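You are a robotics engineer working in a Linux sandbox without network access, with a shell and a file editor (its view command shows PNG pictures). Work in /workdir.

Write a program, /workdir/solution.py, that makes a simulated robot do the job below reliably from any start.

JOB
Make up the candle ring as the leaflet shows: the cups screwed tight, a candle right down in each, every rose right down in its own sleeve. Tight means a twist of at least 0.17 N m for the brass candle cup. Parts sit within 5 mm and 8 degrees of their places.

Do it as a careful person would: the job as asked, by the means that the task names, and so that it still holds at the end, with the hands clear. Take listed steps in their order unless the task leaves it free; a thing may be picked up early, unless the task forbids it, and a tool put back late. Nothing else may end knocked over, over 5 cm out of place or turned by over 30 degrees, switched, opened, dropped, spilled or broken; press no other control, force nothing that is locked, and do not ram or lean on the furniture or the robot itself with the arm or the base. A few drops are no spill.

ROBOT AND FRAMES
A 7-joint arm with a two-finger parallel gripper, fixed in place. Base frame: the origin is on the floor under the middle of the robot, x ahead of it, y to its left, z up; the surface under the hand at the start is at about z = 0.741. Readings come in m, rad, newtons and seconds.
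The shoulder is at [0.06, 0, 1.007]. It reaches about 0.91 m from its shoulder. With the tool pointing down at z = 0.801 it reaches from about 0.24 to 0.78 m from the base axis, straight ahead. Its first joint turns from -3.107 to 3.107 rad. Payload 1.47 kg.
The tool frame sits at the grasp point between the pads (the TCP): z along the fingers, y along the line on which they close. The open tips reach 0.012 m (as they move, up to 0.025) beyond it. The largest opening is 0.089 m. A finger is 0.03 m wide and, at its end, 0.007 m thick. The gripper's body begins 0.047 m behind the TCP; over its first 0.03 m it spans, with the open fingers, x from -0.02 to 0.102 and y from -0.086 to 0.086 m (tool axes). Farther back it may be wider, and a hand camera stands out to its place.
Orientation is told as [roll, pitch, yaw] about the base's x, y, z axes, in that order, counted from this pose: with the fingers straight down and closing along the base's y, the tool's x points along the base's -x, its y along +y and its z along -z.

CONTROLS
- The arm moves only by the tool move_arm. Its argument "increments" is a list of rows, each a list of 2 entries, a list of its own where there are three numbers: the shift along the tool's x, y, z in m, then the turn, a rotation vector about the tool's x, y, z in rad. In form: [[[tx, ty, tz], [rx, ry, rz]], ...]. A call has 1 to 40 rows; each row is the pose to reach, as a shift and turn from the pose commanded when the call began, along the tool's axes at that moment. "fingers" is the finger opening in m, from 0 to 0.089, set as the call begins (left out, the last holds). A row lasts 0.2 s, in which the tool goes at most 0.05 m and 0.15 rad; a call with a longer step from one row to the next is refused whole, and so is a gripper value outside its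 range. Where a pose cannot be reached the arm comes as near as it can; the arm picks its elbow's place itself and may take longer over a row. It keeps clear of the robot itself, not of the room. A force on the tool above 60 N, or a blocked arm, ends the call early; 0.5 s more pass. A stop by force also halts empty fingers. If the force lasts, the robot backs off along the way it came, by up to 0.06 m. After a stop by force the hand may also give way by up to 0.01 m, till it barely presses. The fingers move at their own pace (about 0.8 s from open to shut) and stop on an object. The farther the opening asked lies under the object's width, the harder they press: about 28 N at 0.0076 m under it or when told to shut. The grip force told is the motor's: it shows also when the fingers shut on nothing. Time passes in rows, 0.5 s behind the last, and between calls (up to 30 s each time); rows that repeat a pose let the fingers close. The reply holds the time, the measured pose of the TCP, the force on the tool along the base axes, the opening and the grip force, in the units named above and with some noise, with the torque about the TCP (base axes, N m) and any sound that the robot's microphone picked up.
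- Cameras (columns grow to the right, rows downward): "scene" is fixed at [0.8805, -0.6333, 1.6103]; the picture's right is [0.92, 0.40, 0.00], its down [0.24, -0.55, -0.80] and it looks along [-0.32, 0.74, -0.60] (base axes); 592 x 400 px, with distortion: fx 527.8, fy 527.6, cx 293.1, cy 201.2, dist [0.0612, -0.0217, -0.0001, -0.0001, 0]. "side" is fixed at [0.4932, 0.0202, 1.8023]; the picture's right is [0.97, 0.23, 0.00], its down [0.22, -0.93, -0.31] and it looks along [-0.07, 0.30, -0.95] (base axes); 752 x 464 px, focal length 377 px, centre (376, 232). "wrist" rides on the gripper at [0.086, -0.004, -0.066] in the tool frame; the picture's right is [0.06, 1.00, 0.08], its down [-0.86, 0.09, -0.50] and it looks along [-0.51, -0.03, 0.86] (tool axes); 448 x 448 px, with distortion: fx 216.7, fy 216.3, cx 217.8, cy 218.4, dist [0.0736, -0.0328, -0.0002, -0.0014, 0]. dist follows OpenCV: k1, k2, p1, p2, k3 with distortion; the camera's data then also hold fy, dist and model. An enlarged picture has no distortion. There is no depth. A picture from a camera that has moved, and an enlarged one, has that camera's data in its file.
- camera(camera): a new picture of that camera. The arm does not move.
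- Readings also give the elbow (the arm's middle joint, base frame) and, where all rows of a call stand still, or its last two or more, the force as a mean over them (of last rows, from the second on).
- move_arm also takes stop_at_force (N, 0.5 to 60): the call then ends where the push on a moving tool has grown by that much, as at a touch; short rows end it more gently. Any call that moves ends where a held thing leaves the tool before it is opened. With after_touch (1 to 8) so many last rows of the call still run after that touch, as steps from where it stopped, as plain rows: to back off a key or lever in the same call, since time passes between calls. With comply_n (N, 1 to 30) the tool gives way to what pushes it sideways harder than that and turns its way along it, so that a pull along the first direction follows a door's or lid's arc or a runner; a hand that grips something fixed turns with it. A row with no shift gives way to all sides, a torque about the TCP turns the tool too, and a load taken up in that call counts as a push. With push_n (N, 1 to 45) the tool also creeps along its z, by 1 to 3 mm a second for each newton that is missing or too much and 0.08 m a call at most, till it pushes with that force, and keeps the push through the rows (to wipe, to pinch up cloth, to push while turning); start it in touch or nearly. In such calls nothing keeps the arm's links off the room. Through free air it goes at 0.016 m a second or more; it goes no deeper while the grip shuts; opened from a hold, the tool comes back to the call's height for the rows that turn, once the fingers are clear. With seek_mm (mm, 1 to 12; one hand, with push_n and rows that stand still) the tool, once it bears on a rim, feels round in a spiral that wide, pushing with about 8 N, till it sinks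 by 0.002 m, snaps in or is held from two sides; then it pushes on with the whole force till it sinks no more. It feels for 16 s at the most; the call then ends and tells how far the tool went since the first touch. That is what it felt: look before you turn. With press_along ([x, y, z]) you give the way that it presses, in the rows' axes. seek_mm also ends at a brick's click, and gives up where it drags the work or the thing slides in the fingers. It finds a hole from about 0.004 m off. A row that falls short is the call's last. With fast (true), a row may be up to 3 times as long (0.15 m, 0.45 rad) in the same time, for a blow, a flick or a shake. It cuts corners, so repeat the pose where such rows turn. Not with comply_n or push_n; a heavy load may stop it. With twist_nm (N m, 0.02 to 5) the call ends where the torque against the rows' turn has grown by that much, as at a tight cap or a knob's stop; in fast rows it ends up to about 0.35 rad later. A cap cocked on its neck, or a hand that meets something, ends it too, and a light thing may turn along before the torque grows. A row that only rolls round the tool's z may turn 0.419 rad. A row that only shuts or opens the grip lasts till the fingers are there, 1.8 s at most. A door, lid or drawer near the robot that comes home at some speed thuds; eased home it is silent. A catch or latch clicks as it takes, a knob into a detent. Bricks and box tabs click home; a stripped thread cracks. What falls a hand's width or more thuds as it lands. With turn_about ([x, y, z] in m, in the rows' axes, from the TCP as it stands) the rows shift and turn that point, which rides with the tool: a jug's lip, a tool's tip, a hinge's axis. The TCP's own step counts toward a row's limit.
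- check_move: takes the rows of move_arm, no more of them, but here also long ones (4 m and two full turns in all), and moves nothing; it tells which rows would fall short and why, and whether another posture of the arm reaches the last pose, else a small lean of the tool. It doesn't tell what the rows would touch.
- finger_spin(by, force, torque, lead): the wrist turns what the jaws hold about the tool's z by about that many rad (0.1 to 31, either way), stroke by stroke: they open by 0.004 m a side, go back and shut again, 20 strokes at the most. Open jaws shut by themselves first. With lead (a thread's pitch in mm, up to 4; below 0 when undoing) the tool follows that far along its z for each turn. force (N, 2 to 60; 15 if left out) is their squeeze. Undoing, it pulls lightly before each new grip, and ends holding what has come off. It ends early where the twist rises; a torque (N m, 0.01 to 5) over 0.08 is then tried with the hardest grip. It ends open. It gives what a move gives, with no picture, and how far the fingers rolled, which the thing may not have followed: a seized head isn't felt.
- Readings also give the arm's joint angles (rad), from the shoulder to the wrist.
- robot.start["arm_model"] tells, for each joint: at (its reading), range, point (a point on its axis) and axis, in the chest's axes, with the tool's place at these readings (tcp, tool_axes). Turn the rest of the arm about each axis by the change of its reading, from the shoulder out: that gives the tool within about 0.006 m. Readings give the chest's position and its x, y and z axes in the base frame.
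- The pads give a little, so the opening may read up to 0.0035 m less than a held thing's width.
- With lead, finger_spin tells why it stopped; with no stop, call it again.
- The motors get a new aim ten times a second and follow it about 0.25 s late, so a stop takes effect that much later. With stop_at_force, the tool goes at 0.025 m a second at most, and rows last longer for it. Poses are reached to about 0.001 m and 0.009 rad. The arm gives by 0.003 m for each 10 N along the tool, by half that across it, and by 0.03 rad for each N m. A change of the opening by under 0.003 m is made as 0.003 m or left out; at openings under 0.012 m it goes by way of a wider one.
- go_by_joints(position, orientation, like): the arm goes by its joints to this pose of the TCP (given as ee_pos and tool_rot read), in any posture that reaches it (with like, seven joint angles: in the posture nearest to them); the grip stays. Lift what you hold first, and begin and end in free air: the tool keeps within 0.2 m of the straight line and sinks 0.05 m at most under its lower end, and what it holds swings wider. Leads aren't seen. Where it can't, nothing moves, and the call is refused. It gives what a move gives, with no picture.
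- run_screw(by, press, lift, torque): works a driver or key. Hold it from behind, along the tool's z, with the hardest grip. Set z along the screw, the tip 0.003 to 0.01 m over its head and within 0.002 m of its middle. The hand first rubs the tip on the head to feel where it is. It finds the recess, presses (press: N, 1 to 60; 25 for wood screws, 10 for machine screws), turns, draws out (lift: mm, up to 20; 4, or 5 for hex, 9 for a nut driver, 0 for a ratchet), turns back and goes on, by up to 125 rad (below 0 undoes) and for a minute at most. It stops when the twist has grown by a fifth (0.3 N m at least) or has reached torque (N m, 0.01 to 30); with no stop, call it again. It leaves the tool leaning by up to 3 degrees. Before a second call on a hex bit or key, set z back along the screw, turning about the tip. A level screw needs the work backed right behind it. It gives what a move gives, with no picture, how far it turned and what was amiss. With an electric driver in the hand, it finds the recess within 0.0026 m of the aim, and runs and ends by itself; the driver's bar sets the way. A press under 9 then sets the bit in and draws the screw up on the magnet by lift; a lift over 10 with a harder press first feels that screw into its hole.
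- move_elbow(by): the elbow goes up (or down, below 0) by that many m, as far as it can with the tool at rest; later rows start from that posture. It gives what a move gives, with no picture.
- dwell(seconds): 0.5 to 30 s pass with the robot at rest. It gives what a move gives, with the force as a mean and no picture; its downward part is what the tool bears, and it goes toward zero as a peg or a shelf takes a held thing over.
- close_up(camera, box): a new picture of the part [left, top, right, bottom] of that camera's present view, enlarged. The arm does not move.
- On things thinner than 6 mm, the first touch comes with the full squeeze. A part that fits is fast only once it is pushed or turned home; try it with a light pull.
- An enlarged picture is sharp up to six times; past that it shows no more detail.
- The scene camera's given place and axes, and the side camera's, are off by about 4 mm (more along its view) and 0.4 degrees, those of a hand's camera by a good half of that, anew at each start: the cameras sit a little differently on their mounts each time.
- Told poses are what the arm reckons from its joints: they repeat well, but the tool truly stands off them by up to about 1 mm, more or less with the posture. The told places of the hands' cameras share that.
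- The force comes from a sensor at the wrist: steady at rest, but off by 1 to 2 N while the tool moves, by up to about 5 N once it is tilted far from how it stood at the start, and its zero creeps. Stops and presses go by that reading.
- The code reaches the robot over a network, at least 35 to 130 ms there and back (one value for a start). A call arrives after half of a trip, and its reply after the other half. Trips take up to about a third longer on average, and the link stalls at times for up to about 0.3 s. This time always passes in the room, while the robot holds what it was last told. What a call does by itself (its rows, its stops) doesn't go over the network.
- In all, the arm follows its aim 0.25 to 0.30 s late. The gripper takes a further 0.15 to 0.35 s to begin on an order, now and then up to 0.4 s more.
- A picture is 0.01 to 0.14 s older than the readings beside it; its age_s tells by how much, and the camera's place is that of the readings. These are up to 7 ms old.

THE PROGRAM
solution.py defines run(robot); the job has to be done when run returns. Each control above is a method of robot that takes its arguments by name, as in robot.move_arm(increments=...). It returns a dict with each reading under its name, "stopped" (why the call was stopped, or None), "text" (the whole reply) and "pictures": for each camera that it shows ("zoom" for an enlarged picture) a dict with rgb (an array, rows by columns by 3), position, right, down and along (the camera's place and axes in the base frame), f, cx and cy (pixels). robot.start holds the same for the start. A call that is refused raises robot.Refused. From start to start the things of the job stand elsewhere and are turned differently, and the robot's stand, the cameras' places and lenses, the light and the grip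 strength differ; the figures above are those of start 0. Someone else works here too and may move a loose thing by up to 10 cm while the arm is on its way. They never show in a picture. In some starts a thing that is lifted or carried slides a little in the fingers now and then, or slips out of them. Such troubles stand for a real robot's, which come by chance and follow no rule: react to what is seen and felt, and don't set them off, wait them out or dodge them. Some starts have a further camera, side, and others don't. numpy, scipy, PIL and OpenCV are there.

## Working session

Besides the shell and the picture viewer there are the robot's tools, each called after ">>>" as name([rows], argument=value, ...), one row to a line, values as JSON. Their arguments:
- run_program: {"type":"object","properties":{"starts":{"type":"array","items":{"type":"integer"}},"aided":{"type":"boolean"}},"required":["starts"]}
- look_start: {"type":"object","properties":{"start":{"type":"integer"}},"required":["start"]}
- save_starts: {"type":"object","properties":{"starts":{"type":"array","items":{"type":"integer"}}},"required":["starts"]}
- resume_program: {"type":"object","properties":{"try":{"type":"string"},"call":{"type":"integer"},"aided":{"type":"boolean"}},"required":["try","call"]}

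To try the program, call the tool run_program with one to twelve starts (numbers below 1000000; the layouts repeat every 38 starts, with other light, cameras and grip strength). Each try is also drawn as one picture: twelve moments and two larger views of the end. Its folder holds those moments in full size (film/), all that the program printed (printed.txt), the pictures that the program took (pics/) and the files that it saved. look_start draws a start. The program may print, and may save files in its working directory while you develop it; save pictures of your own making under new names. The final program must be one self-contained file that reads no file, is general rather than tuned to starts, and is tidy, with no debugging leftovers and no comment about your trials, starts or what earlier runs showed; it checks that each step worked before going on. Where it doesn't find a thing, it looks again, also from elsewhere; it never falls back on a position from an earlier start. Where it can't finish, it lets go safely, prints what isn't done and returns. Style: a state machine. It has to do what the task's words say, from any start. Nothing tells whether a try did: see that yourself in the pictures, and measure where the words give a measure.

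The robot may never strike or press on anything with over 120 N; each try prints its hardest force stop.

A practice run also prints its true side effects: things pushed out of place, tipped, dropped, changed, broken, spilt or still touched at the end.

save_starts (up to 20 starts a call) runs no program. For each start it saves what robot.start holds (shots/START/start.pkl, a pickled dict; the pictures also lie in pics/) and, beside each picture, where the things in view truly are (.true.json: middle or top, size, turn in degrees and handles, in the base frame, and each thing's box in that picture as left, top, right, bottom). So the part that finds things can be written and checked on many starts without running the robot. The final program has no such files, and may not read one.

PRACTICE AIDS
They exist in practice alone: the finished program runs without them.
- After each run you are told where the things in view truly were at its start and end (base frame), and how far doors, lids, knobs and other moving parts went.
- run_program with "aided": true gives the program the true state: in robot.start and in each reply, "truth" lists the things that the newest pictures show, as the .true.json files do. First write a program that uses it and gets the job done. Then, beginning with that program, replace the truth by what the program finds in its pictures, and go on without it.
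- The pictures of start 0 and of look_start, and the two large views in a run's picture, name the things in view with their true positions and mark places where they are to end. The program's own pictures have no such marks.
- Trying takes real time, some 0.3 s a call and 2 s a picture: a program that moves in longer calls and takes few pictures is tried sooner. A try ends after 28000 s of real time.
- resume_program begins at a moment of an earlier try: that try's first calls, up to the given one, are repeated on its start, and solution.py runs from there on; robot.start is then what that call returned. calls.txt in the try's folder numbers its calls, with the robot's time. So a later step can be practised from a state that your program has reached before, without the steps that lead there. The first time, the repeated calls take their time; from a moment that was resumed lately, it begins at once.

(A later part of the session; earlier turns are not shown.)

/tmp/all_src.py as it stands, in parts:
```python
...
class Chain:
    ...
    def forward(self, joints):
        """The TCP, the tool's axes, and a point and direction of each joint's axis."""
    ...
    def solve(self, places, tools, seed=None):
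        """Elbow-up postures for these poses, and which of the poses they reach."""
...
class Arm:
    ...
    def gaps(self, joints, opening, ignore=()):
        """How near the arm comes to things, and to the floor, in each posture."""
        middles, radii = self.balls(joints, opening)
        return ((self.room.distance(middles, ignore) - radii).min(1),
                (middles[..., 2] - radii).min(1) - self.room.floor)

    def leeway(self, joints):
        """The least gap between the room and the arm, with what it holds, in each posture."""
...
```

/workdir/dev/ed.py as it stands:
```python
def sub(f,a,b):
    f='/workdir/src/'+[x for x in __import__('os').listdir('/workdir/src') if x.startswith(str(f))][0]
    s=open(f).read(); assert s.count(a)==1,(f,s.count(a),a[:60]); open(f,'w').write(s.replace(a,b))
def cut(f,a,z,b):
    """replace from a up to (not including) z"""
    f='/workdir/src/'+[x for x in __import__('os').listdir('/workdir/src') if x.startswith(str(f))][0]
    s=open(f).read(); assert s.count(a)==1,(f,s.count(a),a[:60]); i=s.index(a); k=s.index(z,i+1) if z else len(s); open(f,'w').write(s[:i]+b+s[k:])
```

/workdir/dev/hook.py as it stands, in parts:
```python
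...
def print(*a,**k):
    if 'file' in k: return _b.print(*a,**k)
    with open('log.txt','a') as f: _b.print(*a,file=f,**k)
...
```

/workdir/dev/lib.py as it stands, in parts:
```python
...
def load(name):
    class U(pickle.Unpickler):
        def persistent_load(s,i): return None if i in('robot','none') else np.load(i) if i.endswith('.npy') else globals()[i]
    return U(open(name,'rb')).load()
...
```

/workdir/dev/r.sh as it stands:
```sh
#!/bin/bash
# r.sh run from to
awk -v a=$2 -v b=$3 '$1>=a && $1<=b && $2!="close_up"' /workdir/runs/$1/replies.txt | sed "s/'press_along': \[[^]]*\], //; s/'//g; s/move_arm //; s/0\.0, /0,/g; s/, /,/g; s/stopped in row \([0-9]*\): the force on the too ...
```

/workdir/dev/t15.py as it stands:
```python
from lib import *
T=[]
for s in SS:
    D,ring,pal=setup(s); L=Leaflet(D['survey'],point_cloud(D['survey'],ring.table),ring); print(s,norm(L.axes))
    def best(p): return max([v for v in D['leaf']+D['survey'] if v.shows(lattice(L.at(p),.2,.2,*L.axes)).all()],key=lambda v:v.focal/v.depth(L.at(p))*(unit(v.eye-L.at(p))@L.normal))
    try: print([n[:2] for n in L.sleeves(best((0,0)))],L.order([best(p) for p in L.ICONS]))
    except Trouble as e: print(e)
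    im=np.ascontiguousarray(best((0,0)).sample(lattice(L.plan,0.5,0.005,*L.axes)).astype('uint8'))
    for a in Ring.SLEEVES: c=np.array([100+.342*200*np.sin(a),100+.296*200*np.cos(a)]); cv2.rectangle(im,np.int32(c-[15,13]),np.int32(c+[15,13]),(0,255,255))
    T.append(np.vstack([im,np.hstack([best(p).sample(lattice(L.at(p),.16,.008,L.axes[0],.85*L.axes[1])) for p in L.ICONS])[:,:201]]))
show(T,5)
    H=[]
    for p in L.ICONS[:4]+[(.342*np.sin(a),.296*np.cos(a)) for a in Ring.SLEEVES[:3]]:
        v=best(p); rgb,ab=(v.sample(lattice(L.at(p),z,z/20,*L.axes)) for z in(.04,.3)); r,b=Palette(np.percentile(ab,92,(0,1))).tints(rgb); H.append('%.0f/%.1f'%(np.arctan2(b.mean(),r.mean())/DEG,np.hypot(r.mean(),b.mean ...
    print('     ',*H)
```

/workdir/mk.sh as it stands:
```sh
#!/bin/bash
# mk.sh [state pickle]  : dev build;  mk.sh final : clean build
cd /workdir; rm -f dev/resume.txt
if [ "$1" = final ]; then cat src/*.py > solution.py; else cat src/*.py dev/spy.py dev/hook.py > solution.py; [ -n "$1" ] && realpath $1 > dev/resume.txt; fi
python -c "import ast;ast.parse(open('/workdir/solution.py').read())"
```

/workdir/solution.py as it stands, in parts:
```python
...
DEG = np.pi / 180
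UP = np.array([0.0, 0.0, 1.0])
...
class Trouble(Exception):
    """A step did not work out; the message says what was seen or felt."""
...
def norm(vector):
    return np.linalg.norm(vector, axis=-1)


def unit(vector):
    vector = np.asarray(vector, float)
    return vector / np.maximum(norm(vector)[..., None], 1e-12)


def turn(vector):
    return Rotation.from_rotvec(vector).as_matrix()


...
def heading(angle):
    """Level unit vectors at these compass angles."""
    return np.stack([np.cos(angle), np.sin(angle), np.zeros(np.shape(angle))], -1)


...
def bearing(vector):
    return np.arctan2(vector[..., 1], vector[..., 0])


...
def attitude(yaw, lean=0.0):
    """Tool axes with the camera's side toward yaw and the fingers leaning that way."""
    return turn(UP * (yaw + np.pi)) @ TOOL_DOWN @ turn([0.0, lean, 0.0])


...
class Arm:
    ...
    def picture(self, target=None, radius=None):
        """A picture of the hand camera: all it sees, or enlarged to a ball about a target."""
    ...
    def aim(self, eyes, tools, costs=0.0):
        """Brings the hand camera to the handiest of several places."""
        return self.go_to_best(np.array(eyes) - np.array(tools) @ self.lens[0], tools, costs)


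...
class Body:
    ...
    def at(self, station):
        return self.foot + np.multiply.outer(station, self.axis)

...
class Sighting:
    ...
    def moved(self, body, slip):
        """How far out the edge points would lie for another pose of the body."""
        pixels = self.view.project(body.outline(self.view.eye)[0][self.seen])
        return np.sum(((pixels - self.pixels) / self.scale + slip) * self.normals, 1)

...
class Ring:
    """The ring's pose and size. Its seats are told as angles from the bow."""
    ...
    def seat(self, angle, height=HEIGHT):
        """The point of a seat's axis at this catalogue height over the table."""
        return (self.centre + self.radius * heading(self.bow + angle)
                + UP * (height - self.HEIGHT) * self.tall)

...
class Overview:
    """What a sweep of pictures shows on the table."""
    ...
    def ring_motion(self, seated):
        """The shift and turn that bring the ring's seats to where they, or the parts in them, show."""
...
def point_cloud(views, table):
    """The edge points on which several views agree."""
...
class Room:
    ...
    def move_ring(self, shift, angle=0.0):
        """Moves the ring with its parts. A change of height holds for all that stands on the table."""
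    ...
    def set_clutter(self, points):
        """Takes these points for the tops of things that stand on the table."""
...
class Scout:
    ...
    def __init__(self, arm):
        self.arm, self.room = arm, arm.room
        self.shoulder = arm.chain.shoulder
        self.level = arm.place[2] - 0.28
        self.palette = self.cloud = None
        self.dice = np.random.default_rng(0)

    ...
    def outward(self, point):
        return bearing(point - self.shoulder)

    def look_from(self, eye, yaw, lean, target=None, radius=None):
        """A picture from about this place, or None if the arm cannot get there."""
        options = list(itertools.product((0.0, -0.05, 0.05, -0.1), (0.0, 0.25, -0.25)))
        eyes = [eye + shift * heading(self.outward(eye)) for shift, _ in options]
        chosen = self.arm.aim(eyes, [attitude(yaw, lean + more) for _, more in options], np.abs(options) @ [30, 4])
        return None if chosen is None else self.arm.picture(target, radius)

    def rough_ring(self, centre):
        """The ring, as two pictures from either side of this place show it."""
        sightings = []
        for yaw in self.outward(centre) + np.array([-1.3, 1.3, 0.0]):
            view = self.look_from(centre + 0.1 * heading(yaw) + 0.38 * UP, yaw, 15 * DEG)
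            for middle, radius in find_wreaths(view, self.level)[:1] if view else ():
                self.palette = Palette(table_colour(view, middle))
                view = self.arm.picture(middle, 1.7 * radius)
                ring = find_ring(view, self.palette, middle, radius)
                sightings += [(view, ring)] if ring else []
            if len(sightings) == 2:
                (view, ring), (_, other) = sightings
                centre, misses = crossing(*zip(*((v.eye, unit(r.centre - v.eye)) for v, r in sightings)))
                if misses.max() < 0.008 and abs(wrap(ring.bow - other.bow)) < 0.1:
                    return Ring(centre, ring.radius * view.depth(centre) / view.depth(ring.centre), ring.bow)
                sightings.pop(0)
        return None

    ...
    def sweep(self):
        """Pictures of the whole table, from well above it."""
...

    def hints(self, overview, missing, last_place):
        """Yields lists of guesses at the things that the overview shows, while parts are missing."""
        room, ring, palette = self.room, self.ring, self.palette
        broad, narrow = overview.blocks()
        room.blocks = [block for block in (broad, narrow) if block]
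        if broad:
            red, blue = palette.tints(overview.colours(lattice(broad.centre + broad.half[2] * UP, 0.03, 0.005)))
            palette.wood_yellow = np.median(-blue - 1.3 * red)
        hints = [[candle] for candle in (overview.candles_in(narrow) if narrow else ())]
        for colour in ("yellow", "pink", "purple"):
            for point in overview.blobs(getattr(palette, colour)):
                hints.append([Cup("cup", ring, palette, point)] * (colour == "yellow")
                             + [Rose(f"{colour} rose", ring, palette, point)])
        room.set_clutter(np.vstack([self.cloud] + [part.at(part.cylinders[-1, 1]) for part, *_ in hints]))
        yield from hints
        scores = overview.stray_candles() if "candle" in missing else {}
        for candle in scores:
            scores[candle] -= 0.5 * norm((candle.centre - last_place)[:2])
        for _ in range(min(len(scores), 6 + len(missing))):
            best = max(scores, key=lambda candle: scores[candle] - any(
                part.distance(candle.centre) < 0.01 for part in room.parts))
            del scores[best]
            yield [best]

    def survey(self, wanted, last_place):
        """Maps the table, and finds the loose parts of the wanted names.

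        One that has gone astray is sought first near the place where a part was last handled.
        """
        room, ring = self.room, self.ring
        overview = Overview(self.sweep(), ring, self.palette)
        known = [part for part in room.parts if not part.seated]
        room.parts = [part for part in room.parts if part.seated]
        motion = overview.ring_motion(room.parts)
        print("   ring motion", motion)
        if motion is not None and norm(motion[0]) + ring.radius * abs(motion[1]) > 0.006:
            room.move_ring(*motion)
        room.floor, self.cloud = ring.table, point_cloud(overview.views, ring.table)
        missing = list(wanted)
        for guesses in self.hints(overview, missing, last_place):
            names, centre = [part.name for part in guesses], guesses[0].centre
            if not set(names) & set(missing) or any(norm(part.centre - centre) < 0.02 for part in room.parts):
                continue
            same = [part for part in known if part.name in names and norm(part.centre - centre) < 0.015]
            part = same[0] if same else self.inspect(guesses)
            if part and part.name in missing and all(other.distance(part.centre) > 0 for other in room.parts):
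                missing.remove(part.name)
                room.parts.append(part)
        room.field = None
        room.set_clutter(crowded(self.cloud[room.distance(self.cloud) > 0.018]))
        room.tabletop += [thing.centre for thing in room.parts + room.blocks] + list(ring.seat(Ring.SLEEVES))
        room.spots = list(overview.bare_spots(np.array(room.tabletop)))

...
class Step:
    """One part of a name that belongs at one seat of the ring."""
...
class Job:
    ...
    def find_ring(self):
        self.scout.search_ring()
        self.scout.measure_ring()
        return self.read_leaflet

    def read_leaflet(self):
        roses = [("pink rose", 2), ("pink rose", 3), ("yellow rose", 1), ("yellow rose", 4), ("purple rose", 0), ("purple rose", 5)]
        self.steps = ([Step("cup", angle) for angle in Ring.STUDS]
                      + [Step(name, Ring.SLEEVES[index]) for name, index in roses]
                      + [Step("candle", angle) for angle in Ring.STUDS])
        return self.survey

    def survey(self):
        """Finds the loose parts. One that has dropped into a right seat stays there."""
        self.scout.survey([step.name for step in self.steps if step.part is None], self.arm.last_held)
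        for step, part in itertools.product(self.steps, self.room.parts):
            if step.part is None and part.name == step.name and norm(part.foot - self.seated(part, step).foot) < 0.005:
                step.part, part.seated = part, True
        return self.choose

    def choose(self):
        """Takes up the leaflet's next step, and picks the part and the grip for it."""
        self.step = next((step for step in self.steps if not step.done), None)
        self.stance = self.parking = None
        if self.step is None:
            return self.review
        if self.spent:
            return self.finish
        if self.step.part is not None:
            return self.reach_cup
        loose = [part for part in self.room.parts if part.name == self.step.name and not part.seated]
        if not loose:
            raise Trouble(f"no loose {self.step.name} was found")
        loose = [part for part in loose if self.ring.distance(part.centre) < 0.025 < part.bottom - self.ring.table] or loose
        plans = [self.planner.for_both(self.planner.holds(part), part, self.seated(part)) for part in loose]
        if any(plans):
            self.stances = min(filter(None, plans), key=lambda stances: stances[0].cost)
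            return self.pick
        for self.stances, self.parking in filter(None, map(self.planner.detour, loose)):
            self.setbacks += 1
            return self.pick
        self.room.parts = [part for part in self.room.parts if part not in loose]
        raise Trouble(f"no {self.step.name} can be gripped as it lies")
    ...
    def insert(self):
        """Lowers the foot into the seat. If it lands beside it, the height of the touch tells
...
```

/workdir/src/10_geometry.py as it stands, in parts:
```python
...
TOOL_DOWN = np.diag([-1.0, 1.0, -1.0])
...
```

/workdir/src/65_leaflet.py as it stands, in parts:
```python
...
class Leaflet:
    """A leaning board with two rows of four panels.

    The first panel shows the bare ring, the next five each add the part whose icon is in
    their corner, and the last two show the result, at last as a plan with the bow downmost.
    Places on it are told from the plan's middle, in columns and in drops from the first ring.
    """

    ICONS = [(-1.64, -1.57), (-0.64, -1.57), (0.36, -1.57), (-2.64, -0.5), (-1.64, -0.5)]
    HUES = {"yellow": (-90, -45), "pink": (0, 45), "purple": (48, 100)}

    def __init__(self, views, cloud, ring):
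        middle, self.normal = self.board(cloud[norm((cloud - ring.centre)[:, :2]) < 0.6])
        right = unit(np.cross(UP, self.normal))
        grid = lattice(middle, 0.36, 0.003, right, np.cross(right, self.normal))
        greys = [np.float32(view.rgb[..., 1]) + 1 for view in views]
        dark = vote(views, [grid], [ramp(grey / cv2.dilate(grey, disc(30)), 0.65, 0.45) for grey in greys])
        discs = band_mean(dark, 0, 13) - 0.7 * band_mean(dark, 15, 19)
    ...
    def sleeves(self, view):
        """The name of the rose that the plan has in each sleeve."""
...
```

```bash
cd /workdir/dev; sed -i '/^show(T,5)/d' t15.py; python t15.py | grep -v '^[0-9]' | sed 's/  */ /g; s/ rose//g'
```

```text
 plan [ 0 0 22] [39 0 0] [ 0 28 0] [ 0 31 0] [39 0 0] [ 0 0 28]
 icons [30 0 0] [ 0 12 0] [13 0 0] [0 0 8] [0 0 0]
['pu', 'ye', 'pi', 'pi', 'ye', 'pu'] ('cup', 'pink', 'yellow', 'purple', 'candle')
 -64/0.5 10/0.3 -74/0.4 64/0.2 66/0.2 -69/0.3 12/0.3
 plan [59 0 0] [ 0 0 38] [ 0 49 0] [ 0 51 0] [ 0 0 42] [60 0 0]
 icons [31 0 0] [ 0 12 0] [ 0 0 11] [15 0 0] [1 0 0]
['ye', 'pu', 'pi', 'pi', 'pu', 'ye'] ('cup', 'pink', 'purple', 'yellow', 'candle')
 -65/0.6 15/0.4 65/0.3 -73/0.7 -70/0.4 65/0.3 16/0.4
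 plan [ 0 0 23] [36 0 0] [ 0 37 0] [ 0 40 0] [42 0 0] [ 0 0 28]
 icons [26 0 0] [ 0 11 0] [11 0 0] [0 0 9] [0 0 0]
['pu', 'ye', 'pi', 'pi', 'ye', 'pu'] ('cup', 'pink', 'yellow', 'purple', 'candle')
 -58/0.5 27/0.2 -76/0.1 65/0.2 70/0.3 -69/0.3 17/0.3
 plan [ 0 0 27] [52 0 0] [ 0 36 0] [ 0 35 0] [51 0 0] [ 0 0 28]
 icons [32 0 0] [ 0 12 0] [13 0 0] [ 0 0 10] [0 0 0]
['pu', 'ye', 'pi', 'pi', 'ye', 'pu'] ('cup', 'pink', 'yellow', 'purple', 'candle')
 -67/0.5 9/0.2 -77/0.3 64/0.3 66/0.3 -72/0.4 11/0.3
 plan [ 0 0 34] [54 0 0] [ 0 34 0] [ 0 38 0] [63 0 0] [ 0 0 37]
 icons [28 0 0] [ 0 10 0] [12 0 0] [ 0 0 11] [1 0 0]
['pu', 'ye', 'pi', 'pi', 'ye', 'pu'] ('cup', 'pink', 'yellow', 'purple', 'candle')
 -67/0.6 5/0.3 -76/0.4 66/0.3 66/0.3 -73/0.4 8/0.3
 plan [51 0 0] [ 0 0 23] [ 0 28 0] [ 0 31 0] [ 0 0 30] [60 0 0]
 icons [33 0 0] [0 4 0] [ 0 0 11] [14 0 0] [1 0 0]
['ye', 'pu', 'pi', 'pi', 'pu', 'ye'] ('cup', 'pink', 'purple', 'yellow', 'candle')
 -69/0.6 -11/0.2 69/0.2 -76/0.6 -73/0.4 63/0.2 3/0.3
 plan [ 0 0 28] [39 0 0] [ 0 38 0] [ 0 37 0] [39 0 0] [ 0 0 24]
 icons [30 0 0] [ 0 13 0] [13 0 0] [ 0 0 11] [0 0 0]
['pu', 'ye', 'pi', 'pi', 'ye', 'pu'] ('cup', 'pink', 'yellow', 'purple', 'candle')
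 -56/0.5 17/0.3 -70/0.3 66/0.3 72/0.3 -65/0.3 22/0.3
 plan [ 0 0 24] [45 0 0] [ 0 36 0] [ 0 38 0] [43 0 0] [ 0 0 21]
 icons [29 0 0] [ 0 11 0] [12 0 0] [ 0 0 10] [0 0 0]
['pu', 'ye', 'pi', 'pi', 'ye', 'pu'] ('cup', 'pink', 'yellow', 'purple', 'candle')
 -60/0.4 12/0.4 -71/0.4 64/0.2 67/0.3 -69/0.4 18/0.3
 plan [51 0 0] [ 0 0 32] [ 0 42 0] [ 0 44 0] [ 0 0 33] [51 0 0]
 icons [32 0 0] [ 0 13 0] [ 0 0 10] [15 0 0] [1 0 0]
['ye', 'pu', 'pi', 'pi', 'pu', 'ye'] ('cup', 'pink', 'purple', 'yellow', 'candle')
 -63/0.6 12/0.3 68/0.2 -71/0.6 -69/0.4 66/0.3 17/0.3
 plan [ 0 0 15] [34 0 0] [ 0 39 0] [ 0 41 0] [34 0 0] [ 0 0 19]
 icons [22 0 0] [ 0 13 0] [12 0 0] [0 0 8] [0 0 0]
['pu', 'ye', 'pi', 'pi', 'ye', 'pu'] ('cup', 'pink', 'yellow', 'purple', 'candle')
 -51/0.4 19/0.4 -67/0.4 65/0.3 69/0.2 -59/0.3 23/0.3
```

```bash
cd /workdir/dev; cat > /tmp/e.py <<'E'
import sys; sys.path.insert(0,'/workdir/dev')
from ed import *
sub(65,'{"yellow": (-90, -45), "pink": (0, 45), "purple": (48, 100)}','{"yellow": (-95, -38), "pink": (-20, 42), "purple": (45, 105)}')
cut(70,"    def survey(self","        for guesses in self.hints",'''    def survey(self):
        """Maps the table, and follows the ring if that has been moved."""
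        room, ring = self.room, self.ring
        self.overview = Overview(self.sweep(), ring, self.palette)
        motion = self.overview.ring_motion([part for part in room.parts if part.seated])
        print("   ring motion", motion)
        if motion is not None and norm(motion[0]) + ring.radius * abs(motion[1]) > 0.006:
            room.move_ring(*motion)
        room.floor, self.cloud = ring.table, point_cloud(self.overview.views, ring.table)
        room.set_clutter(self.cloud)

    def read_leaflet(self):
        """The parts' names in the order of the leaflet's steps, and the rose for each sleeve."""
        leaflet = Leaflet(self.overview.views, self.cloud, self.ring)
        views = []
        for places in (leaflet.ICONS[:2], leaflet.ICONS[2:3], leaflet.ICONS[3:], [(0.0, 0.0)]):
            targets = leaflet.at(places)
            ray = turn(UP * self.dice.uniform(-0.3, 0.3)) @ unit(leaflet.normal + 0.7 * UP)
            eye = targets.mean(0) + 0.32 * ray
            if not self.go_to_look(eye, bearing(-ray), 55 * DEG):
                raise Trouble("the leaflet cannot be looked at")
            views += [self.arm.picture(target, 0.05) for target in targets]
        return leaflet.order(views[:-1]), leaflet.sleeves(views[-1])

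    def find_parts(self, wanted):
        """Finds the loose parts of the wanted names; all else on the table counts as clutter."""
        room, missing = self.room, list(wanted)
        known = [part for part in room.parts if not part.seated]
        room.parts = [part for part in room.parts if part.seated]
''')
sub(70,"self.hints(overview, missing, last_place):","self.hints(missing):")
sub(70,"def hints(self, overview, missing, last_place):","def hints(self, missing):")
sub(70,"""        room, ring, palette = self.room, self.ring, self.palette
        broad""","""        room, ring, palette, overview = self.room, self.ring, self.palette, self.overview
        broad""")
sub(70,"candle.centre - last_place","candle.centre - self.arm.last_held")
sub(70,"+ list(ring.seat(Ring.SLEEVES))","+ list(self.ring.seat(Ring.SLEEVES))")
sub(70,"list(overview.bare_spots","list(self.overview.bare_spots")
sub(70,"self.palette = self.cloud = None","self.palette = self.overview = self.cloud = None")
cut(70,"    def look_from(","    def rough_ring",'''    def go_to_look(self, eye, yaw, lean):
        """Brings the camera to about this place, and tells whether the arm could get there."""
        options = list(itertools.product((0.0, -0.05, 0.05, -0.1), (0.0, 0.25, -0.25)))
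        eyes = [eye + shift * heading(self.outward(eye)) for shift, _ in options]
        tools = [attitude(yaw, lean + more) for _, more in options]
        return self.arm.aim(eyes, tools, np.abs(options) @ [30, 4]) is not None

    def look_from(self, eye, yaw, lean, target=None, radius=None):
        return self.arm.picture(target, radius) if self.go_to_look(eye, yaw, lean) else None

''')
cut(90,"        return self.read_leaflet\n","        for step, part in itertools",'''        return self.survey

    def survey(self):
        self.scout.survey()
        return self.find_parts if self.steps else self.read_leaflet

    def read_leaflet(self):
        order, roses = self.scout.read_leaflet()
        for name in order:
            angles = Ring.SLEEVES[np.array(roses) == name] if name in roses else Ring.STUDS
            self.steps += [Step(name, angle) for angle in angles]
        print("   steps", order, roses)
        return self.find_parts

    def find_parts(self):
        """Finds the loose parts. One that has dropped into a right seat stays there."""
        self.scout.find_parts([step.name for step in self.steps if step.part is None])
''')
E
python /tmp/e.py; python t15.py | grep -c "('cup', 'pink"; sed -i 's/^    if not hasattr(job.arm.*$//' hook.py; cd /workdir; ./mk.sh; cat dev/drop.py >> solution.py; echo "DROPS=[('candle','table',25),('candle',120,10),('cup','middle',40),('pink rose',240,20)]" >> solution.py
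```

```text
10
```

>>> run_program(starts=[3,8], aided=true)

```text
start 3: the program ran to its end; ended at 2112 s after 1290 calls; force stops 0; side effects: ring rose rack was pushed out of place; the hand isn't clear of ring rose; picture: runs/023_start3/film.png
truly, at the start (base frame, m): vine candle ring middle [0.457, -0.159, 0.748], turned 74.0 degrees; cream taper candle middle [0.481, -0.377, 0.78], turned -130.0 degrees; cream taper candle middle [0.454, -0.443, 0.78], turned -86.0 degrees; cream taper candle middle [0.427, -0.509, 0.78], turned 62.0 degrees; pink rose pick middle [0.293, 0.152, 0.732], turned 179.0 degrees; purple rose pick middle [0.369, 0.248, 0.732], turned -50.0 degrees; yellow rose pick middle [0.632, 0.144, 0.732], turned 37.0 degrees; yellow rose pick middle [0.31, 0.241, 0.732], turned -113.0 degrees; purple rose pick middle [0.609, 0.047, 0.732], turned -158.0 degrees; pink rose pick middle [0.312, 0.059, 0.732], turned 90.0 degrees; brass candle cup middle [0.375, -0.38, 0.731], turned -91.0 degrees; brass candle cup middle [0.336, -0.442, 0.731], turned -60.0 degrees; brass candle cup middle [0.347, -0.611, 0.731], turned 42.0 degrees; candle block middle [0.454, -0.443, 0.727], turned -113.0 degrees
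truly, at the end (base frame, m): vine candle ring middle [0.466, 0.145, 0.748], turned 117.0 degrees; cream taper candle middle [0.483, -0.309, 0.722], turned -60.0 degrees; cream taper candle middle [0.454, -0.443, 0.78], turned -86.0 degrees; cream taper candle middle [0.371, 0.19, 0.771], turned -141.0 degrees; pink rose pick middle [0.425, 0.055, 0.792], turned -47.0 degrees; purple rose pick middle [0.32, 0.264, 0.726], turned 81.0 degrees; yellow rose pick middle [0.632, 0.144, 0.732], turned 37.0 degrees; yellow rose pick middle [0.305, 0.231, 0.732], turned -119.0 degrees; purple rose pick middle [0.404, 0.225, 0.792], turned 37.0 degrees; pink rose pick middle [0.367, 0.167, 0.792], turned 38.0 degrees; brass candle cup middle [0.376, 0.1, 0.785], turned 156.0 degrees; brass candle cup middle [0.471, 0.244, 0.785], turned -163.0 degrees; brass candle cup middle [0.548, 0.09, 0.785], turned -79.0 degrees; rose pick block middle [0.403, 0.396, 0.726], turned -89.0 degrees; tumbler middle [0.655, 0.341, 0.759], turned 1.0 degrees; chalk paint bottle middle [0.81, 0.11, 0.759], turned -87.0 degrees

start 8: the program ran to its end; ended at 2552 s after 1511 calls; force stops 0; side effects: none; picture: runs/023_start8/film.png
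truly, at the start (base frame, m): vine candle ring middle [0.57, 0.074, 0.771], turned -73.0 degrees; cream taper candle middle [0.668, -0.111, 0.803], turned 55.0 degrees; cream taper candle middle [0.677, -0.182, 0.803], turned -159.0 degrees; cream taper candle middle [0.686, -0.253, 0.803], turned 157.0 degrees; pink rose pick middle [0.678, 0.327, 0.768], turned -63.0 degrees; purple rose pick middle [0.531, 0.43, 0.768], turned 134.0 degrees; yellow rose pick middle [0.519, 0.236, 0.768], turned -6.0 degrees; yellow rose pick middle [0.352, 0.14, 0.768], turned -74.0 degrees; purple rose pick middle [0.37, 0.356, 0.768], turned 63.0 degrees; pink rose pick middle [0.502, 0.543, 0.768], turned 72.0 degrees; brass candle cup middle [0.517, -0.141, 0.754], turned -78.0 degrees; brass candle cup middle [0.542, -0.233, 0.754], turned 9.0 degrees; brass candle cup middle [0.483, -0.331, 0.754], turned -139.0 degrees; rose pick block middle [0.481, 0.351, 0.749], turned -65.0 degrees
truly, at the end (base frame, m): vine candle ring middle [0.571, 0.074, 0.771], turned -73.0 degrees; cream taper candle middle [0.669, 0.103, 0.862], turned 119.0 degrees; cream taper candle middle [0.643, 0.046, 0.785], turned -152.0 degrees; cream taper candle middle [0.55, -0.024, 0.862], turned 172.0 degrees; pink rose pick middle [0.628, 0.158, 0.815], turned 140.0 degrees; purple rose pick middle [0.561, 0.175, 0.815], turned 103.0 degrees; yellow rose pick middle [0.472, 0.08, 0.815], turned -52.0 degrees; yellow rose pick middle [0.492, 0.015, 0.815], turned -29.0 degrees; purple rose pick middle [0.618, -0.016, 0.815], turned 123.0 degrees; pink rose pick middle [0.665, 0.035, 0.815], turned -130.0 degrees; brass candle cup middle [0.669, 0.103, 0.808], turned 73.0 degrees; brass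 candle cup middle [0.55, -0.024, 0.808], turned 162.0 degrees; brass candle cup middle [0.499, 0.143, 0.808], turned 73.0 degrees; candle ring leaflet middle [0.839, 0.081, 0.859], turned -78.0 degrees; candle block middle [0.677, -0.182, 0.75], turned -83.0 degrees; rose pick block middle [0.481, 0.351, 0.749], turned -65.0 degrees
```

```bash
cd /workdir; cat > dev/l.sh <<'E'
#!/bin/bash
# l.sh run [from line]: compact log
grep -v -e 'ring \[' -e 'ring motion (array(\[ *-\?0.\(00[0-9]\)\? *, *-\?0.\(00[0-9]\)\? *, ' -e ' plan ' -e ' icons ' -e ' turned ' /workdir/runs/$1/log.txt | awk '/ pick /{p=1} p||!/seen .* (0\.9[0-9]*|1\.0) \[/' | grep -v -e ' recover ' | sed 's/ degrees from the bow//; s/ the / /; s/  */ /g; s/twists .* \([0-9]* [0-9]* idle\)/twists \1/' | cut -c1-130 | tail -n +${2:-1}
E
chmod +x dev/l.sh; dev/l.sh 023_start3
```

```text
[25 survey 27s] None
 steps ('cup', 'pink rose', 'purple rose', 'yellow rose', 'candle') ['yellow rose', 'purple rose', 'pink rose', 'pink rose', 'purp
drop candle table [ 0.4202 -0.3386 0.7325]
drop candle 120 [ 0.4311 -0.0603 0.8035]
drop cup middle [ 0.4555 -0.1581 0.7929]
drop pink rose 240 [ 0.3842 -0.2272 0.803 ]
[207 survey 264s] pink rose at 140
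 seen 262 pink rose 0.81 [ 0.4689 -0.2139 0.7284] [ 0.01 -0.01 -1. ]
 seen 268 candle 0.78 [ 0.4162 -0.0727 0.7719] [ 0.06 -0.99 0.11]
 seen 272 candle 0.39 [ 0.6558 -0.2637 0.7285] [ 0.13 0.99 -0.03]
 seen 280 candle 0.47 [ 0.4141 -0.4291 0.7185] [-0.37 -0.93 0. ]
 seen 286 candle 0.54 [ 0.6901 -0.1811 0.7656] [-0.51 0.08 -0.86]
[286 pick 391s] cup at 60 slant 0 cost 0.40
 hold 1.0 [ 2.1 -0.1 2.2] [-0.03 0. -1. ] 0.0259
 dip sunk 7.5 -> 7.5 of 6.4 off [0. 0.3]
 twists 36 36 idle 0.0075
[362 pick 557s] cup at 180 slant 0 cost 0.37
 dip sunk 2.0 -> 8.1 of 6.4 off [-0.3 0.1]
 twists 32 30 idle 0.0025
[433 pick 694s] cup at 300 slant 0 cost 1.16
 dip sunk 1.1 -> 6.8 of 6.4 off [0.2 0.1]
 twists 30 30 idle 0.0
[493 pick 825s] pink rose at 140 slant 50 cost 3.70
 dip sunk 23.7 -> 23.7 of 23.3 off [-0.3 0.3]
[518 pick 859s] pink rose at 220 slant -150 cost 7.05
[527 lay_down 868s] pink rose at 220
[534 survey 878s] pink rose at 220
 seen 583 pink rose 1.0 [ 0.3401 -0.3606 0.7336] [1. 0.03 0.02]
 seen 587 candle 0.35 [ 0.656 -0.2646 0.7276] [0.07 1. 0.04]
 seen 601 candle 0.0 [ 0.4121 -0.0037 0.7461] [-0.02 0.53 -0.85]
 seen 609 candle 0.41 [ 0.7055 -0.0812 0.7658] [-0.51 0.1 -0.85]
 seen 615 candle 0.34 [ 0.7495 -0.4146 0.8151] [-0.42 0.79 0.45]
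 seen 621 candle 0.48 [ 0.7402 -0.2414 0.8518] [-0.73 0.09 0.68]
[621 pick 1007s] pink rose at 220 slant 40 cost 2.06
 dip sunk 21.6 -> 22.4 of 23.3 off [ 0.4 -0.7]
[650 pick 1040s] purple rose at 100 slant 40 cost 2.73
 dip sunk 23.5 -> 23.5 of 23.3 off [ 0.4 -0.3]
choose: no purple rose can be gripped as it lies
[677 survey 1072s] purple rose at 260
 seen 726 purple rose 0.97 [0.3547 0.2362 0.7323] [-0.77 -0.64 0. ]
 seen 732 candle 0.0 [ 0.413 -0.0215 0.7765] [ 0.09 -0.51 0.86]
 seen 740 candle 0.35 [ 0.7048 -0.0793 0.7657] [-0.53 0.14 -0.84]
 seen 744 candle 0.53 [ 0.7416 -0.2485 0.8478] [ 0.48 -0.56 -0.68]
 seen 750 candle 0.6 [ 0.7128 -0.3933 0.8518] [-0.16 -0.99 -0.02]
choose: no purple rose can be gripped as it lies
[750 survey 1184s] purple rose at 260
 seen 798 purple rose 1.0 [0.3256 0.247 0.7339] [ 0.27 -0.89 0.36]
 seen 802 candle 0.36 [ 0.6557 -0.263 0.7282] [ 0.12 0.99 -0.02]
 seen 812 candle 0.89 [ 0.4928 -0.3058 0.7205] [ 0.93 0.36 -0.01]
 seen 822 candle 0.56 [ 0.7004 -0.0734 0.7669] [-0.43 0.06 -0.9 ]
choose: no purple rose can be gripped as it lies
[822 survey 1298s] purple rose at 260
 ring motion None
 seen 870 cup 0.95 [0.5481 0.0903 0.7865] [-0. -0. 1.]
 seen 876 cup 0.95 [0.4705 0.2444 0.7867] [ 0. -0. 1.]
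 seen 882 cup 0.97 [0.3759 0.1002 0.7867] [ 0. -0. 1.]
 seen 888 purple rose 0.0 [0.4033 0.2261 0.8119] [0. 0. 1.]
 seen 894 purple rose 1.0 [0.3256 0.2467 0.7331] [ 0.27 -0.89 0.35]
choose: no purple rose can be gripped as it lies
[894 survey 1403s] purple rose at 260
 ring motion None
 seen 942 cup 0.97 [0.5481 0.0903 0.7865] [-0. -0. 1.]
 seen 948 cup 0.97 [0.4707 0.2444 0.7866] [-0. -0. 1.]
 seen 954 cup 0.94 [0.3761 0.1 0.7869] [ 0. -0. 1.]
 seen 960 purple rose 0.73 [0.4034 0.2262 0.8115] [0.26 0.82 0.51]
 seen 964 candle 0.49 [ 0.6546 -0.2845 0.7277] [ 0.15 0.99 -0.01]
[964 pick 1522s] purple rose at 260 slant 30 cost 0.58
 NOT SHOWN 967 purple rose
pick: purple rose is no longer where it was
[967 survey 1526s] purple rose at 260
 ring motion None
 seen 1016 cup 0.95 [0.5479 0.0904 0.7865] [ 0. -0. 1.]
 seen 1022 cup 0.97 [0.4704 0.2444 0.7866] [-0. -0. 1.]
 seen 1028 cup 0.97 [0.3759 0.1004 0.7868] [-0. 0. 1.]
 seen 1034 purple rose 0.0 [0.4034 0.2259 0.8119] [0. 0. 1.]
 seen 1041 purple rose 0.93 [0.3254 0.247 0.7335] [ 0.27 -0.89 0.36]
 seen 1047 candle 0.32 [0.3423 0.2329 0.7669] [-0.35 -0.53 0.77]
 seen 1053 candle 0.0 [0.484 0.396 0.8546] [-0.04 0.56 -0.83]
 seen 1059 candle 0.53 [0.3863 0.5059 0.8624] [-0.34 0.85 -0.4 ]
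choose: no purple rose can be gripped as it lies
[1059 survey 1647s] purple rose at 260
 ring motion None
 seen 1107 cup 0.98 [0.5482 0.0905 0.7867] [-0. -0. 1.]
 seen 1113 cup 0.97 [0.4706 0.2444 0.7867] [-0. -0. 1.]
 seen 1119 cup 0.97 [0.3759 0.1003 0.7868] [0. 0. 1.]
 seen 1125 purple rose 0.43 [0.4029 0.2262 0.8125] [0.21 0.82 0.53]
 seen 1131 purple rose 0.93 [0.3254 0.247 0.7338] [ 0.27 -0.89 0.36]
 seen 1137 candle 0.0 [0.3441 0.2244 0.7936] [-0.21 0.26 -0.94]
 seen 1143 candle 0.0 [0.4829 0.4003 0.8501] [-0.01 0.53 -0.85]
 seen 1149 candle 0.44 [0.3955 0.5023 0.8847] [ 0.02 1. -0.03]
 seen 1153 candle 0.54 [ 0.654 -0.2832 0.7288] [ 0.15 0.99 -0. ]
choose: no purple rose can be gripped as it lies
[1153 survey 1777s] purple rose at 260
 ring motion None
 seen 1201 cup 0.95 [0.5481 0.0907 0.7867] [ 0. -0. 1.]
 seen 1207 cup 0.97 [0.4707 0.2443 0.7866] [-0. -0. 1.]
 seen 1213 cup 0.97 [0.3761 0.1003 0.7868] [-0. -0. 1.]
 seen 1219 purple rose 0.55 [0.4025 0.2248 0.8136] [0.09 0.89 0.45]
 seen 1225 candle 0.0 [0.3433 0.2254 0.79 ] [-0.21 0.24 -0.95]
 seen 1231 candle 0.31 [0.3952 0.5201 0.8903] [-0.03 1. 0.03]
 seen 1237 candle 0.0 [0.4883 0.4128 0.8183] [-0.06 0.56 -0.82]
 seen 1243 candle 0.39 [0.3762 0.527 0.8708] [-0.24 0.95 0.19]
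 seen 1251 candle 0.39 [ 0.7048 -0.0793 0.766 ] [-0.5 0.13 -0.86]
 seen 1260 candle 0.45 [ 0.4698 -0.3057 0.7157] [-0.93 -0.37 -0.02]
[1265 pick 1944s] purple rose at 260 slant 30 cost 2.32
 NOT SHOWN 1268 purple rose
pick: purple rose is no longer where it was
[1268 finish 1947s] purple rose at 260
Not done: purple rose at 260; the yellow rose at 20 degrees from the bow; the yellow rose at 340 degrees from the bow; the candle 
```

```bash
cd /workdir; grep -e 'vine' -e 'rose pick block' -e purple runs/023_start3/truth.txt | cut -c1-90; dev/r.sh 023_start3 650 680 200 | tail -16; python - <<'E'
import re,numpy as np
for l in open('/workdir/runs/023_start3/replies.txt'):
    p=l.split()
    if p[1]=='go_by_joints' and p[0].isdigit() and 600<int(p[0])<830:
        f=np.array(eval(p[6]))
        if np.linalg.norm(f)>4.5 or len(p)>10: print(l[:220].rstrip())
E
```

```text
1 vine candle ring [ 0.457 -0.159  0.748] [0.265, 0.268, 0.071] None
1 purple rose pick [0.369 0.248 0.732] [0.038, 0.038, 0.064] None
1 purple rose pick [0.609 0.047 0.732] [0.038, 0.038, 0.064] None
3 rose pick block [0.438 0.14  0.726] [0.209, 0.133, 0.027] None
660 purple rose pick [ 0.467 -0.059  0.852] [0.038, 0.038, 0.064] None
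663 purple rose pick [ 0.507 -0.082  0.87 ] [0.038, 0.038, 0.064] None
665 purple rose pick [ 0.467 -0.06   0.861] [0.038, 0.038, 0.064] None
667 purple rose pick [ 0.466 -0.059  0.83 ] [0.038, 0.038, 0.064] None
677 purple rose pick [ 0.466 -0.06   0.792] [0.038, 0.038, 0.064] None
794 vine candle ring [0.466 0.145 0.748] [0.265, 0.268, 0.071] None
794 purple rose pick [0.32  0.264 0.726] [0.038, 0.038, 0.064] None
794 purple rose pick [0.404 0.225 0.792] [0.038, 0.038, 0.064] None
794 rose pick block [0.403 0.396 0.726] [0.209, 0.133, 0.027] None
659 go_by_joints {} 1109.8 [0.4753,-0.0446,0.8814] [0.0,-0.7,-2.098] [-0.7,0.3,-0.9] [-0.08,-0.06,0.1] 0.0378 27.1
661 {stop_at_force: 6,rows: (2,[[-0.0058,0.0002,-0.0062],[-0.0078,-0.0046,0.0066]])} 1111.0 [0.4759,-0.0453,0.8895] [0.01,-0.702,-2.105] [-1.1,0.6,-1.1] [-0.13,-0.08,0.14] 0.0378 27.9
662 go_by_joints {} 1112.0 [0.5149,-0.068,0.8992] [0.01,-0.704,-2.105] [-1.3,0.6,-1.4] [-0.16,-0.09,0.16] 0.0378 28.0
664 {rows: (4,[[0.006,-0.0452,0.0072],[0,0,0.0]])} 1113.5 [0.4754,-0.0453,0.8902] [0.012,-0.702,-2.105] [-0.7,0.6,-1.0] [-0.13,-0.05,0.11] 0.0378 28.1
666 {stop_at_force: 6,rows: (7,[[0.0197,-0.0019,0.023],[-0.0016,-0.0032,0.0013]])} 1116.3 [0.4746,-0.0442,0.8593] [0.01,-0.704,-2.105] [-1.3,0.6,-1.2] [-0.14,-0.12,0.16] 0.0378 27.9
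668 {stop_at_force: 6,rows: (2,[[0.0055,-0.0002,0.0069],[0.0031,-0.0024,-0.0026]])} 1117.6 [0.4742,-0.0446,0.8511] [0.009,-0.711,-2.105] [-0.9,0.7,-1.0] [-0.14,-0.07,0.14] 0.0378 27.9
669 {rows: (1,[[0.0003,-0.0001,-0.0003],[0,0,0.0]])} 1118.4 [0.4743,-0.0445,0.8512] [0.009,-0.711,-2.105] [-1.0,0.7,-1.2] [-0.15,-0.08,0.16] 0.0378 27.8
670 {rows: (1,[[0.0003,-0.0001,-0.0002],[0,0,0.0]])} 1119.2 [0.4743,-0.0445,0.8512] [0.009,-0.711,-2.105] [-0.9,0.7,-1.2] [-0.16,-0.06,0.15] 0.0378 27.7
671 {rows: (1,[[0.0003,-0.0001,-0.0002],[0,0,0.0]])} 1120.0 [0.4741,-0.0432,0.8513] [0.009,-0.711,-2.105] [-1.5,0.7,-1.3] [-0.16,-0.11,0.17] 0.0378 27.5
672 {rows: (1,[[-0.0003,0.0004,0.0002],[0,0,0.0]])} 1120.8 [0.475,-0.0438,0.8513] [0.009,-0.711,-2.105] [-0.8,0.5,-1.0] [-0.11,-0.06,0.12] 0.0378 27.7
673 {stop_at_force: 3,rows: (25,[[0.0243,-0.0003,0.0282],[0,0,0.0]])} 1125.9 [0.4748,-0.0441,0.8209] [0.009,-0.711,-2.105] [-1.3,0.0,-0.6] [-0.07,-0.09,0.13] 0.0378 28.0 TOUCH
674 {push_n: 4,rows: (6,[[0,0,0],[0,0,0]])} 1127.7 [0.4747,-0.044,0.8208] [0.012,-0.714,-2.106] [-1.5,-0.7,3.5] [-0.17,-0.04,0.13] 0.0378 27.8
675 {fingers: 0.0576,rows: (1,[[0,0,0],[0,0,0]])} 1129.6 [0.4747,-0.0441,0.8209] [0.009,-0.711,-2.105] [-1.0,0.0,-1.0] [-0.07,-0.09,0.12] 0.0573 0.2
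676 {rows: (7,[[-0.0392,0.0004,-0.0455],[0,0,0.0]])} 1131.6 [0.4751,-0.0435,0.8789] [0.01,-0.711,-2.105] [-1.0,0.6,-1.1] [-0.14,-0.08,0.13] 0.0573 0.1
678 {fingers: 0.089,rows: (1,[[0,0,0],[0,0,0]])} 1134.3 [0.475,-0.0437,0.8786] [0.009,-0.711,-2.105] [-1.0,0.5,-1.0] [-0.13,-0.09,0.13] 0.089 0.0
679 go_by_joints {} 1136.2 [0.2994,0.1902,1.0646] [0.005,0.091,-2.464] [-0.5,-0.1,-0.3] [0.01,-0.09,-0.01] 0.089 0.1
```

View /workdir/runs/023_start3/film.png

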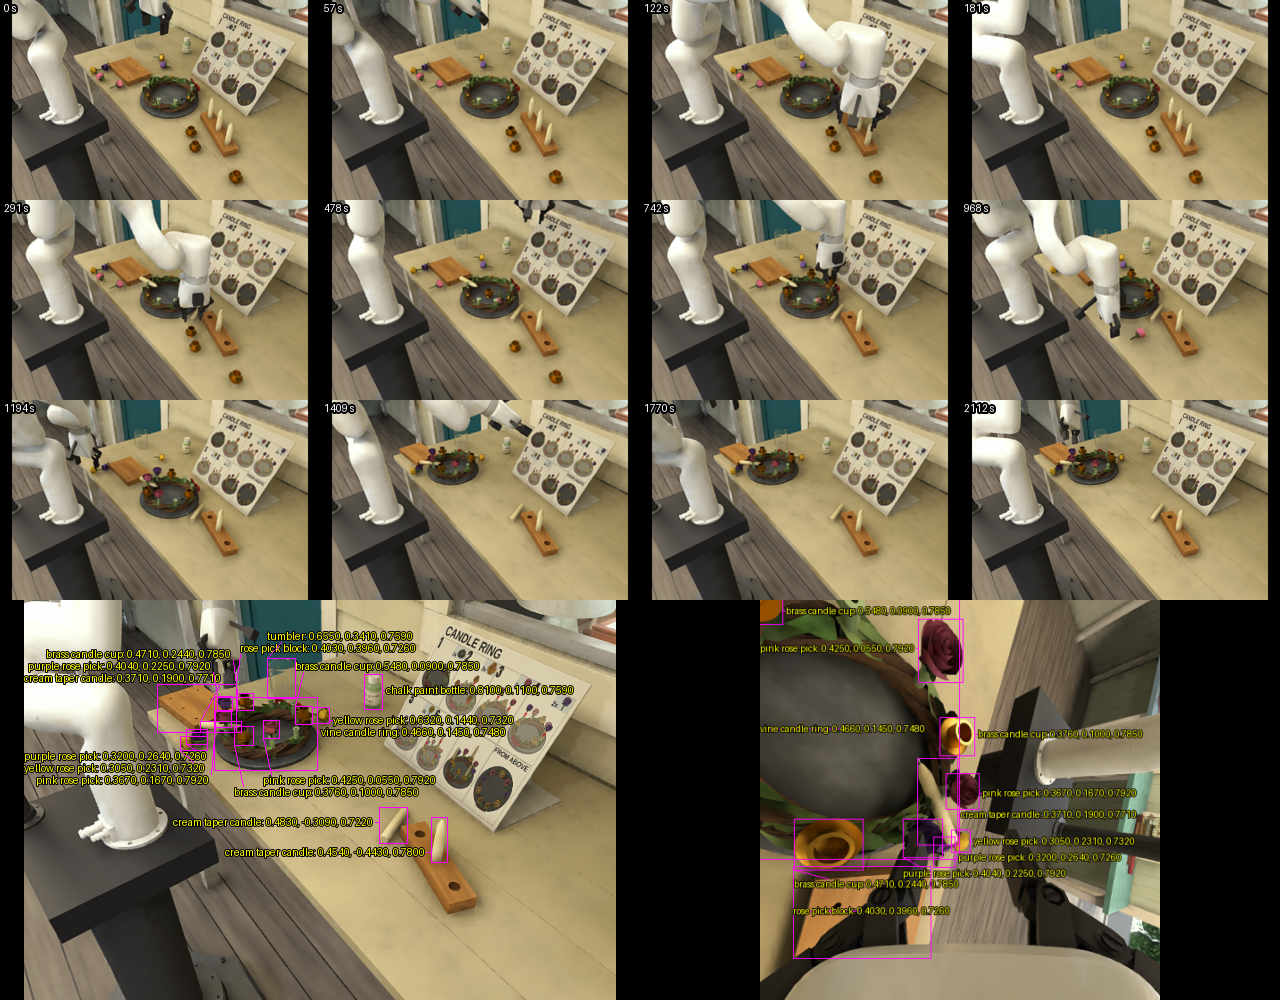

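```bash
cd /workdir; dev/r.sh 023_start3 786 799 170; grep -n -A3 '^792 ' runs/023_start3/replies.txt | cut -c1-200; sed -n '790,800p' runs/023_start3/calls.txt | cut -c1-300; cd dev; python - <<'E'
from lib import *
j=load('../runs/023_start3/st/0792_find_parts.pkl'); print(j.arm.joints,j.arm.place)
E
```

```text
787 go_by_joints {} 1285.7 [0.5039,-0.3328,1.0282] [0.0,0.956,2.499] [0.9,-0.3,-1.2] [-0.02,-0.02,-0.03] 0.089 0.1
789 go_by_joints {} 1287.0 [0.4002,-0.4381,1.0286] [0.0,0.956,2.234] [1.0,0.3,-1.1] [-0.09,-0.02,-0.09] 0.089 0.1
791 go_by_joints {} 1289.2 [0.2728,-0.5128,1.0277] [0.0,0.962,1.965] [0.0,-0.3,-1.7] [-0.12,-0.08,0.04] 0.089 0.0
793 go_by_joints {} 1311.8 [0.2921,0.3445,0.8204] [-0.002,0.002,-1.042] [-0.2,0.1,-0.4] [-0.04,-0.02,0.0] 0.089 0.2
795 go_by_joints {} 1314.5 [0.4142,0.3448,0.8204] [-0.004,0.0,-2.094] [-0.4,-0.3,-0.5] [0.04,-0.05,0.0] 0.089 0.0
797 go_by_joints {} 1316.3 [0.4756,0.2382,0.8204] [-0.003,-0.002,3.138] [-0.1,0.0,-0.6] [-0.01,-0.01,0.0] 0.089 0.0
799 go_by_joints {} 1337.9 [0.553,-0.2542,0.8639] [0.002,-0.349,-0.26] [0.5,-0.3,-0.5] [0.03,0.06,-0.02] 0.089 0.1
800:792 close_up {'box': [0, 0, 448, 448]} 
801-793 go_by_joints {} 1311.8 [0.2921,0.3445,0.8204] [-0.002,0.002,-1.042] [-0.2,0.1,-0.4] [-0.04,-0.02,0.0] 0.089 0.2
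802-794 close_up {'box': [173, 242, 285, 354]} 
803-795 go_by_joints {} 1314.5 [0.4142,0.3448,0.8204] [-0.004,0.0,-2.094] [-0.4,-0.3,-0.5] [0.04,-0.05,0.0] 0.089 0.0
790 1287.1 s close_up
791 1289.2 s go_by_joints
792 1289.2 s close_up
793 1311.8 s go_by_joints
794 1311.9 s close_up
795 1314.5 s go_by_joints
796 1314.5 s close_up
797 1316.3 s go_by_joints
798 1316.3 s close_up
799 1337.9 s go_by_joints
800 1338.0 s close_up
[-0.97  -0.112 -0.134  2.492  0.326 -0.211 -0.291] [ 0.2728 -0.5128  1.0277]
```

```bash
cd /workdir/dev; ls ../runs/023_start3/pics | grep -e '^79[24]'; cat ../runs/023_start3/pics/794_zoom.json | head -c 600; python - <<'E'
from lib import *
j=load('../runs/023_start3/st/0792_find_parts.pkl'); a=j.arm
tool=Rotation.from_euler('xyz',[-0.002,0.002,-1.042]).as_matrix()@TOOL_DOWN
g,r=a.chain.solve(np.array([0.2921,0.3445,0.8204]),tool); print(g,r)
P=np.linspace(a.joints,g[0],21); j.room.field=None
print(np.c_[a.chain.forward(P)[0],a.leeway(P),a.gaps(P,.089)[1]]); print(j.ring.centre,j.ring.table,[(p.name,p.seated) for p in j.room.parts])
E
```

```text
[[ 0.9774  0.0702  0.0002  2.4308  0.0043  0.6415 -1.1255]] [ True]
[[ 0.2733 -0.5129  1.0276  0.1818  0.2956]
 [ 0.3287 -0.4838  1.0148  0.1854  0.2807]
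 [ 0.3797 -0.4485  1.002   0.1888  0.2661]
 [ 0.4256 -0.4075  0.9893  0.1918  0.2519]
 [ 0.4657 -0.3618  0.9768  0.1829  0.238 ]
 [ 0.4997 -0.3121  0.9644  0.1599  0.2246]
 [ 0.527  -0.2593  0.9522  0.1404  0.2117]
 [ 0.5475 -0.2044  0.9403  0.1219  0.1993]
 [ 0.5611 -0.1482  0.9286  0.0967  0.1875]
 [ 0.5677 -0.0917  0.9173  0.0894  0.1762]
 [ 0.5675 -0.0358  0.9063  0.0926  0.1656]
 [ 0.5608  0.0187  0.8956  0.1085  0.1556]
 [ 0.5479  0.071   0.8854  0.118   0.1462]
 [ 0.5294  0.1204  0.8755  0.1094  0.1376]
 [ 0.5057  0.1663  0.8661  0.1014  0.1296]
 [ 0.4774  0.208   0.8572  0.0941  0.1223]
 [ 0.4453  0.2453  0.8488  0.0875  0.1157]
 [ 0.41    0.2778  0.8409  0.0843  0.1098]
 [ 0.3722  0.3052  0.8335  0.0752  0.1047]
 [ 0.3327  0.3274  0.8267  0.0711  0.1002]
 [ 0.2921  0.3445  0.8204  0.0787  0.0962]]
[ 0.4555 -0.1575  0.7833] 0.71202201346106 [('cup', True), ('cup', True), ('cup', True), ('pink rose', True), ('pink rose', True), ('purple rose', True), ('candle', False), ('yellow rose', False), ('yellow rose', False), ('candle', False), ('candle', False)]cat: ../runs/023_start3/pics/794_zoom.json: No such file or directory
```

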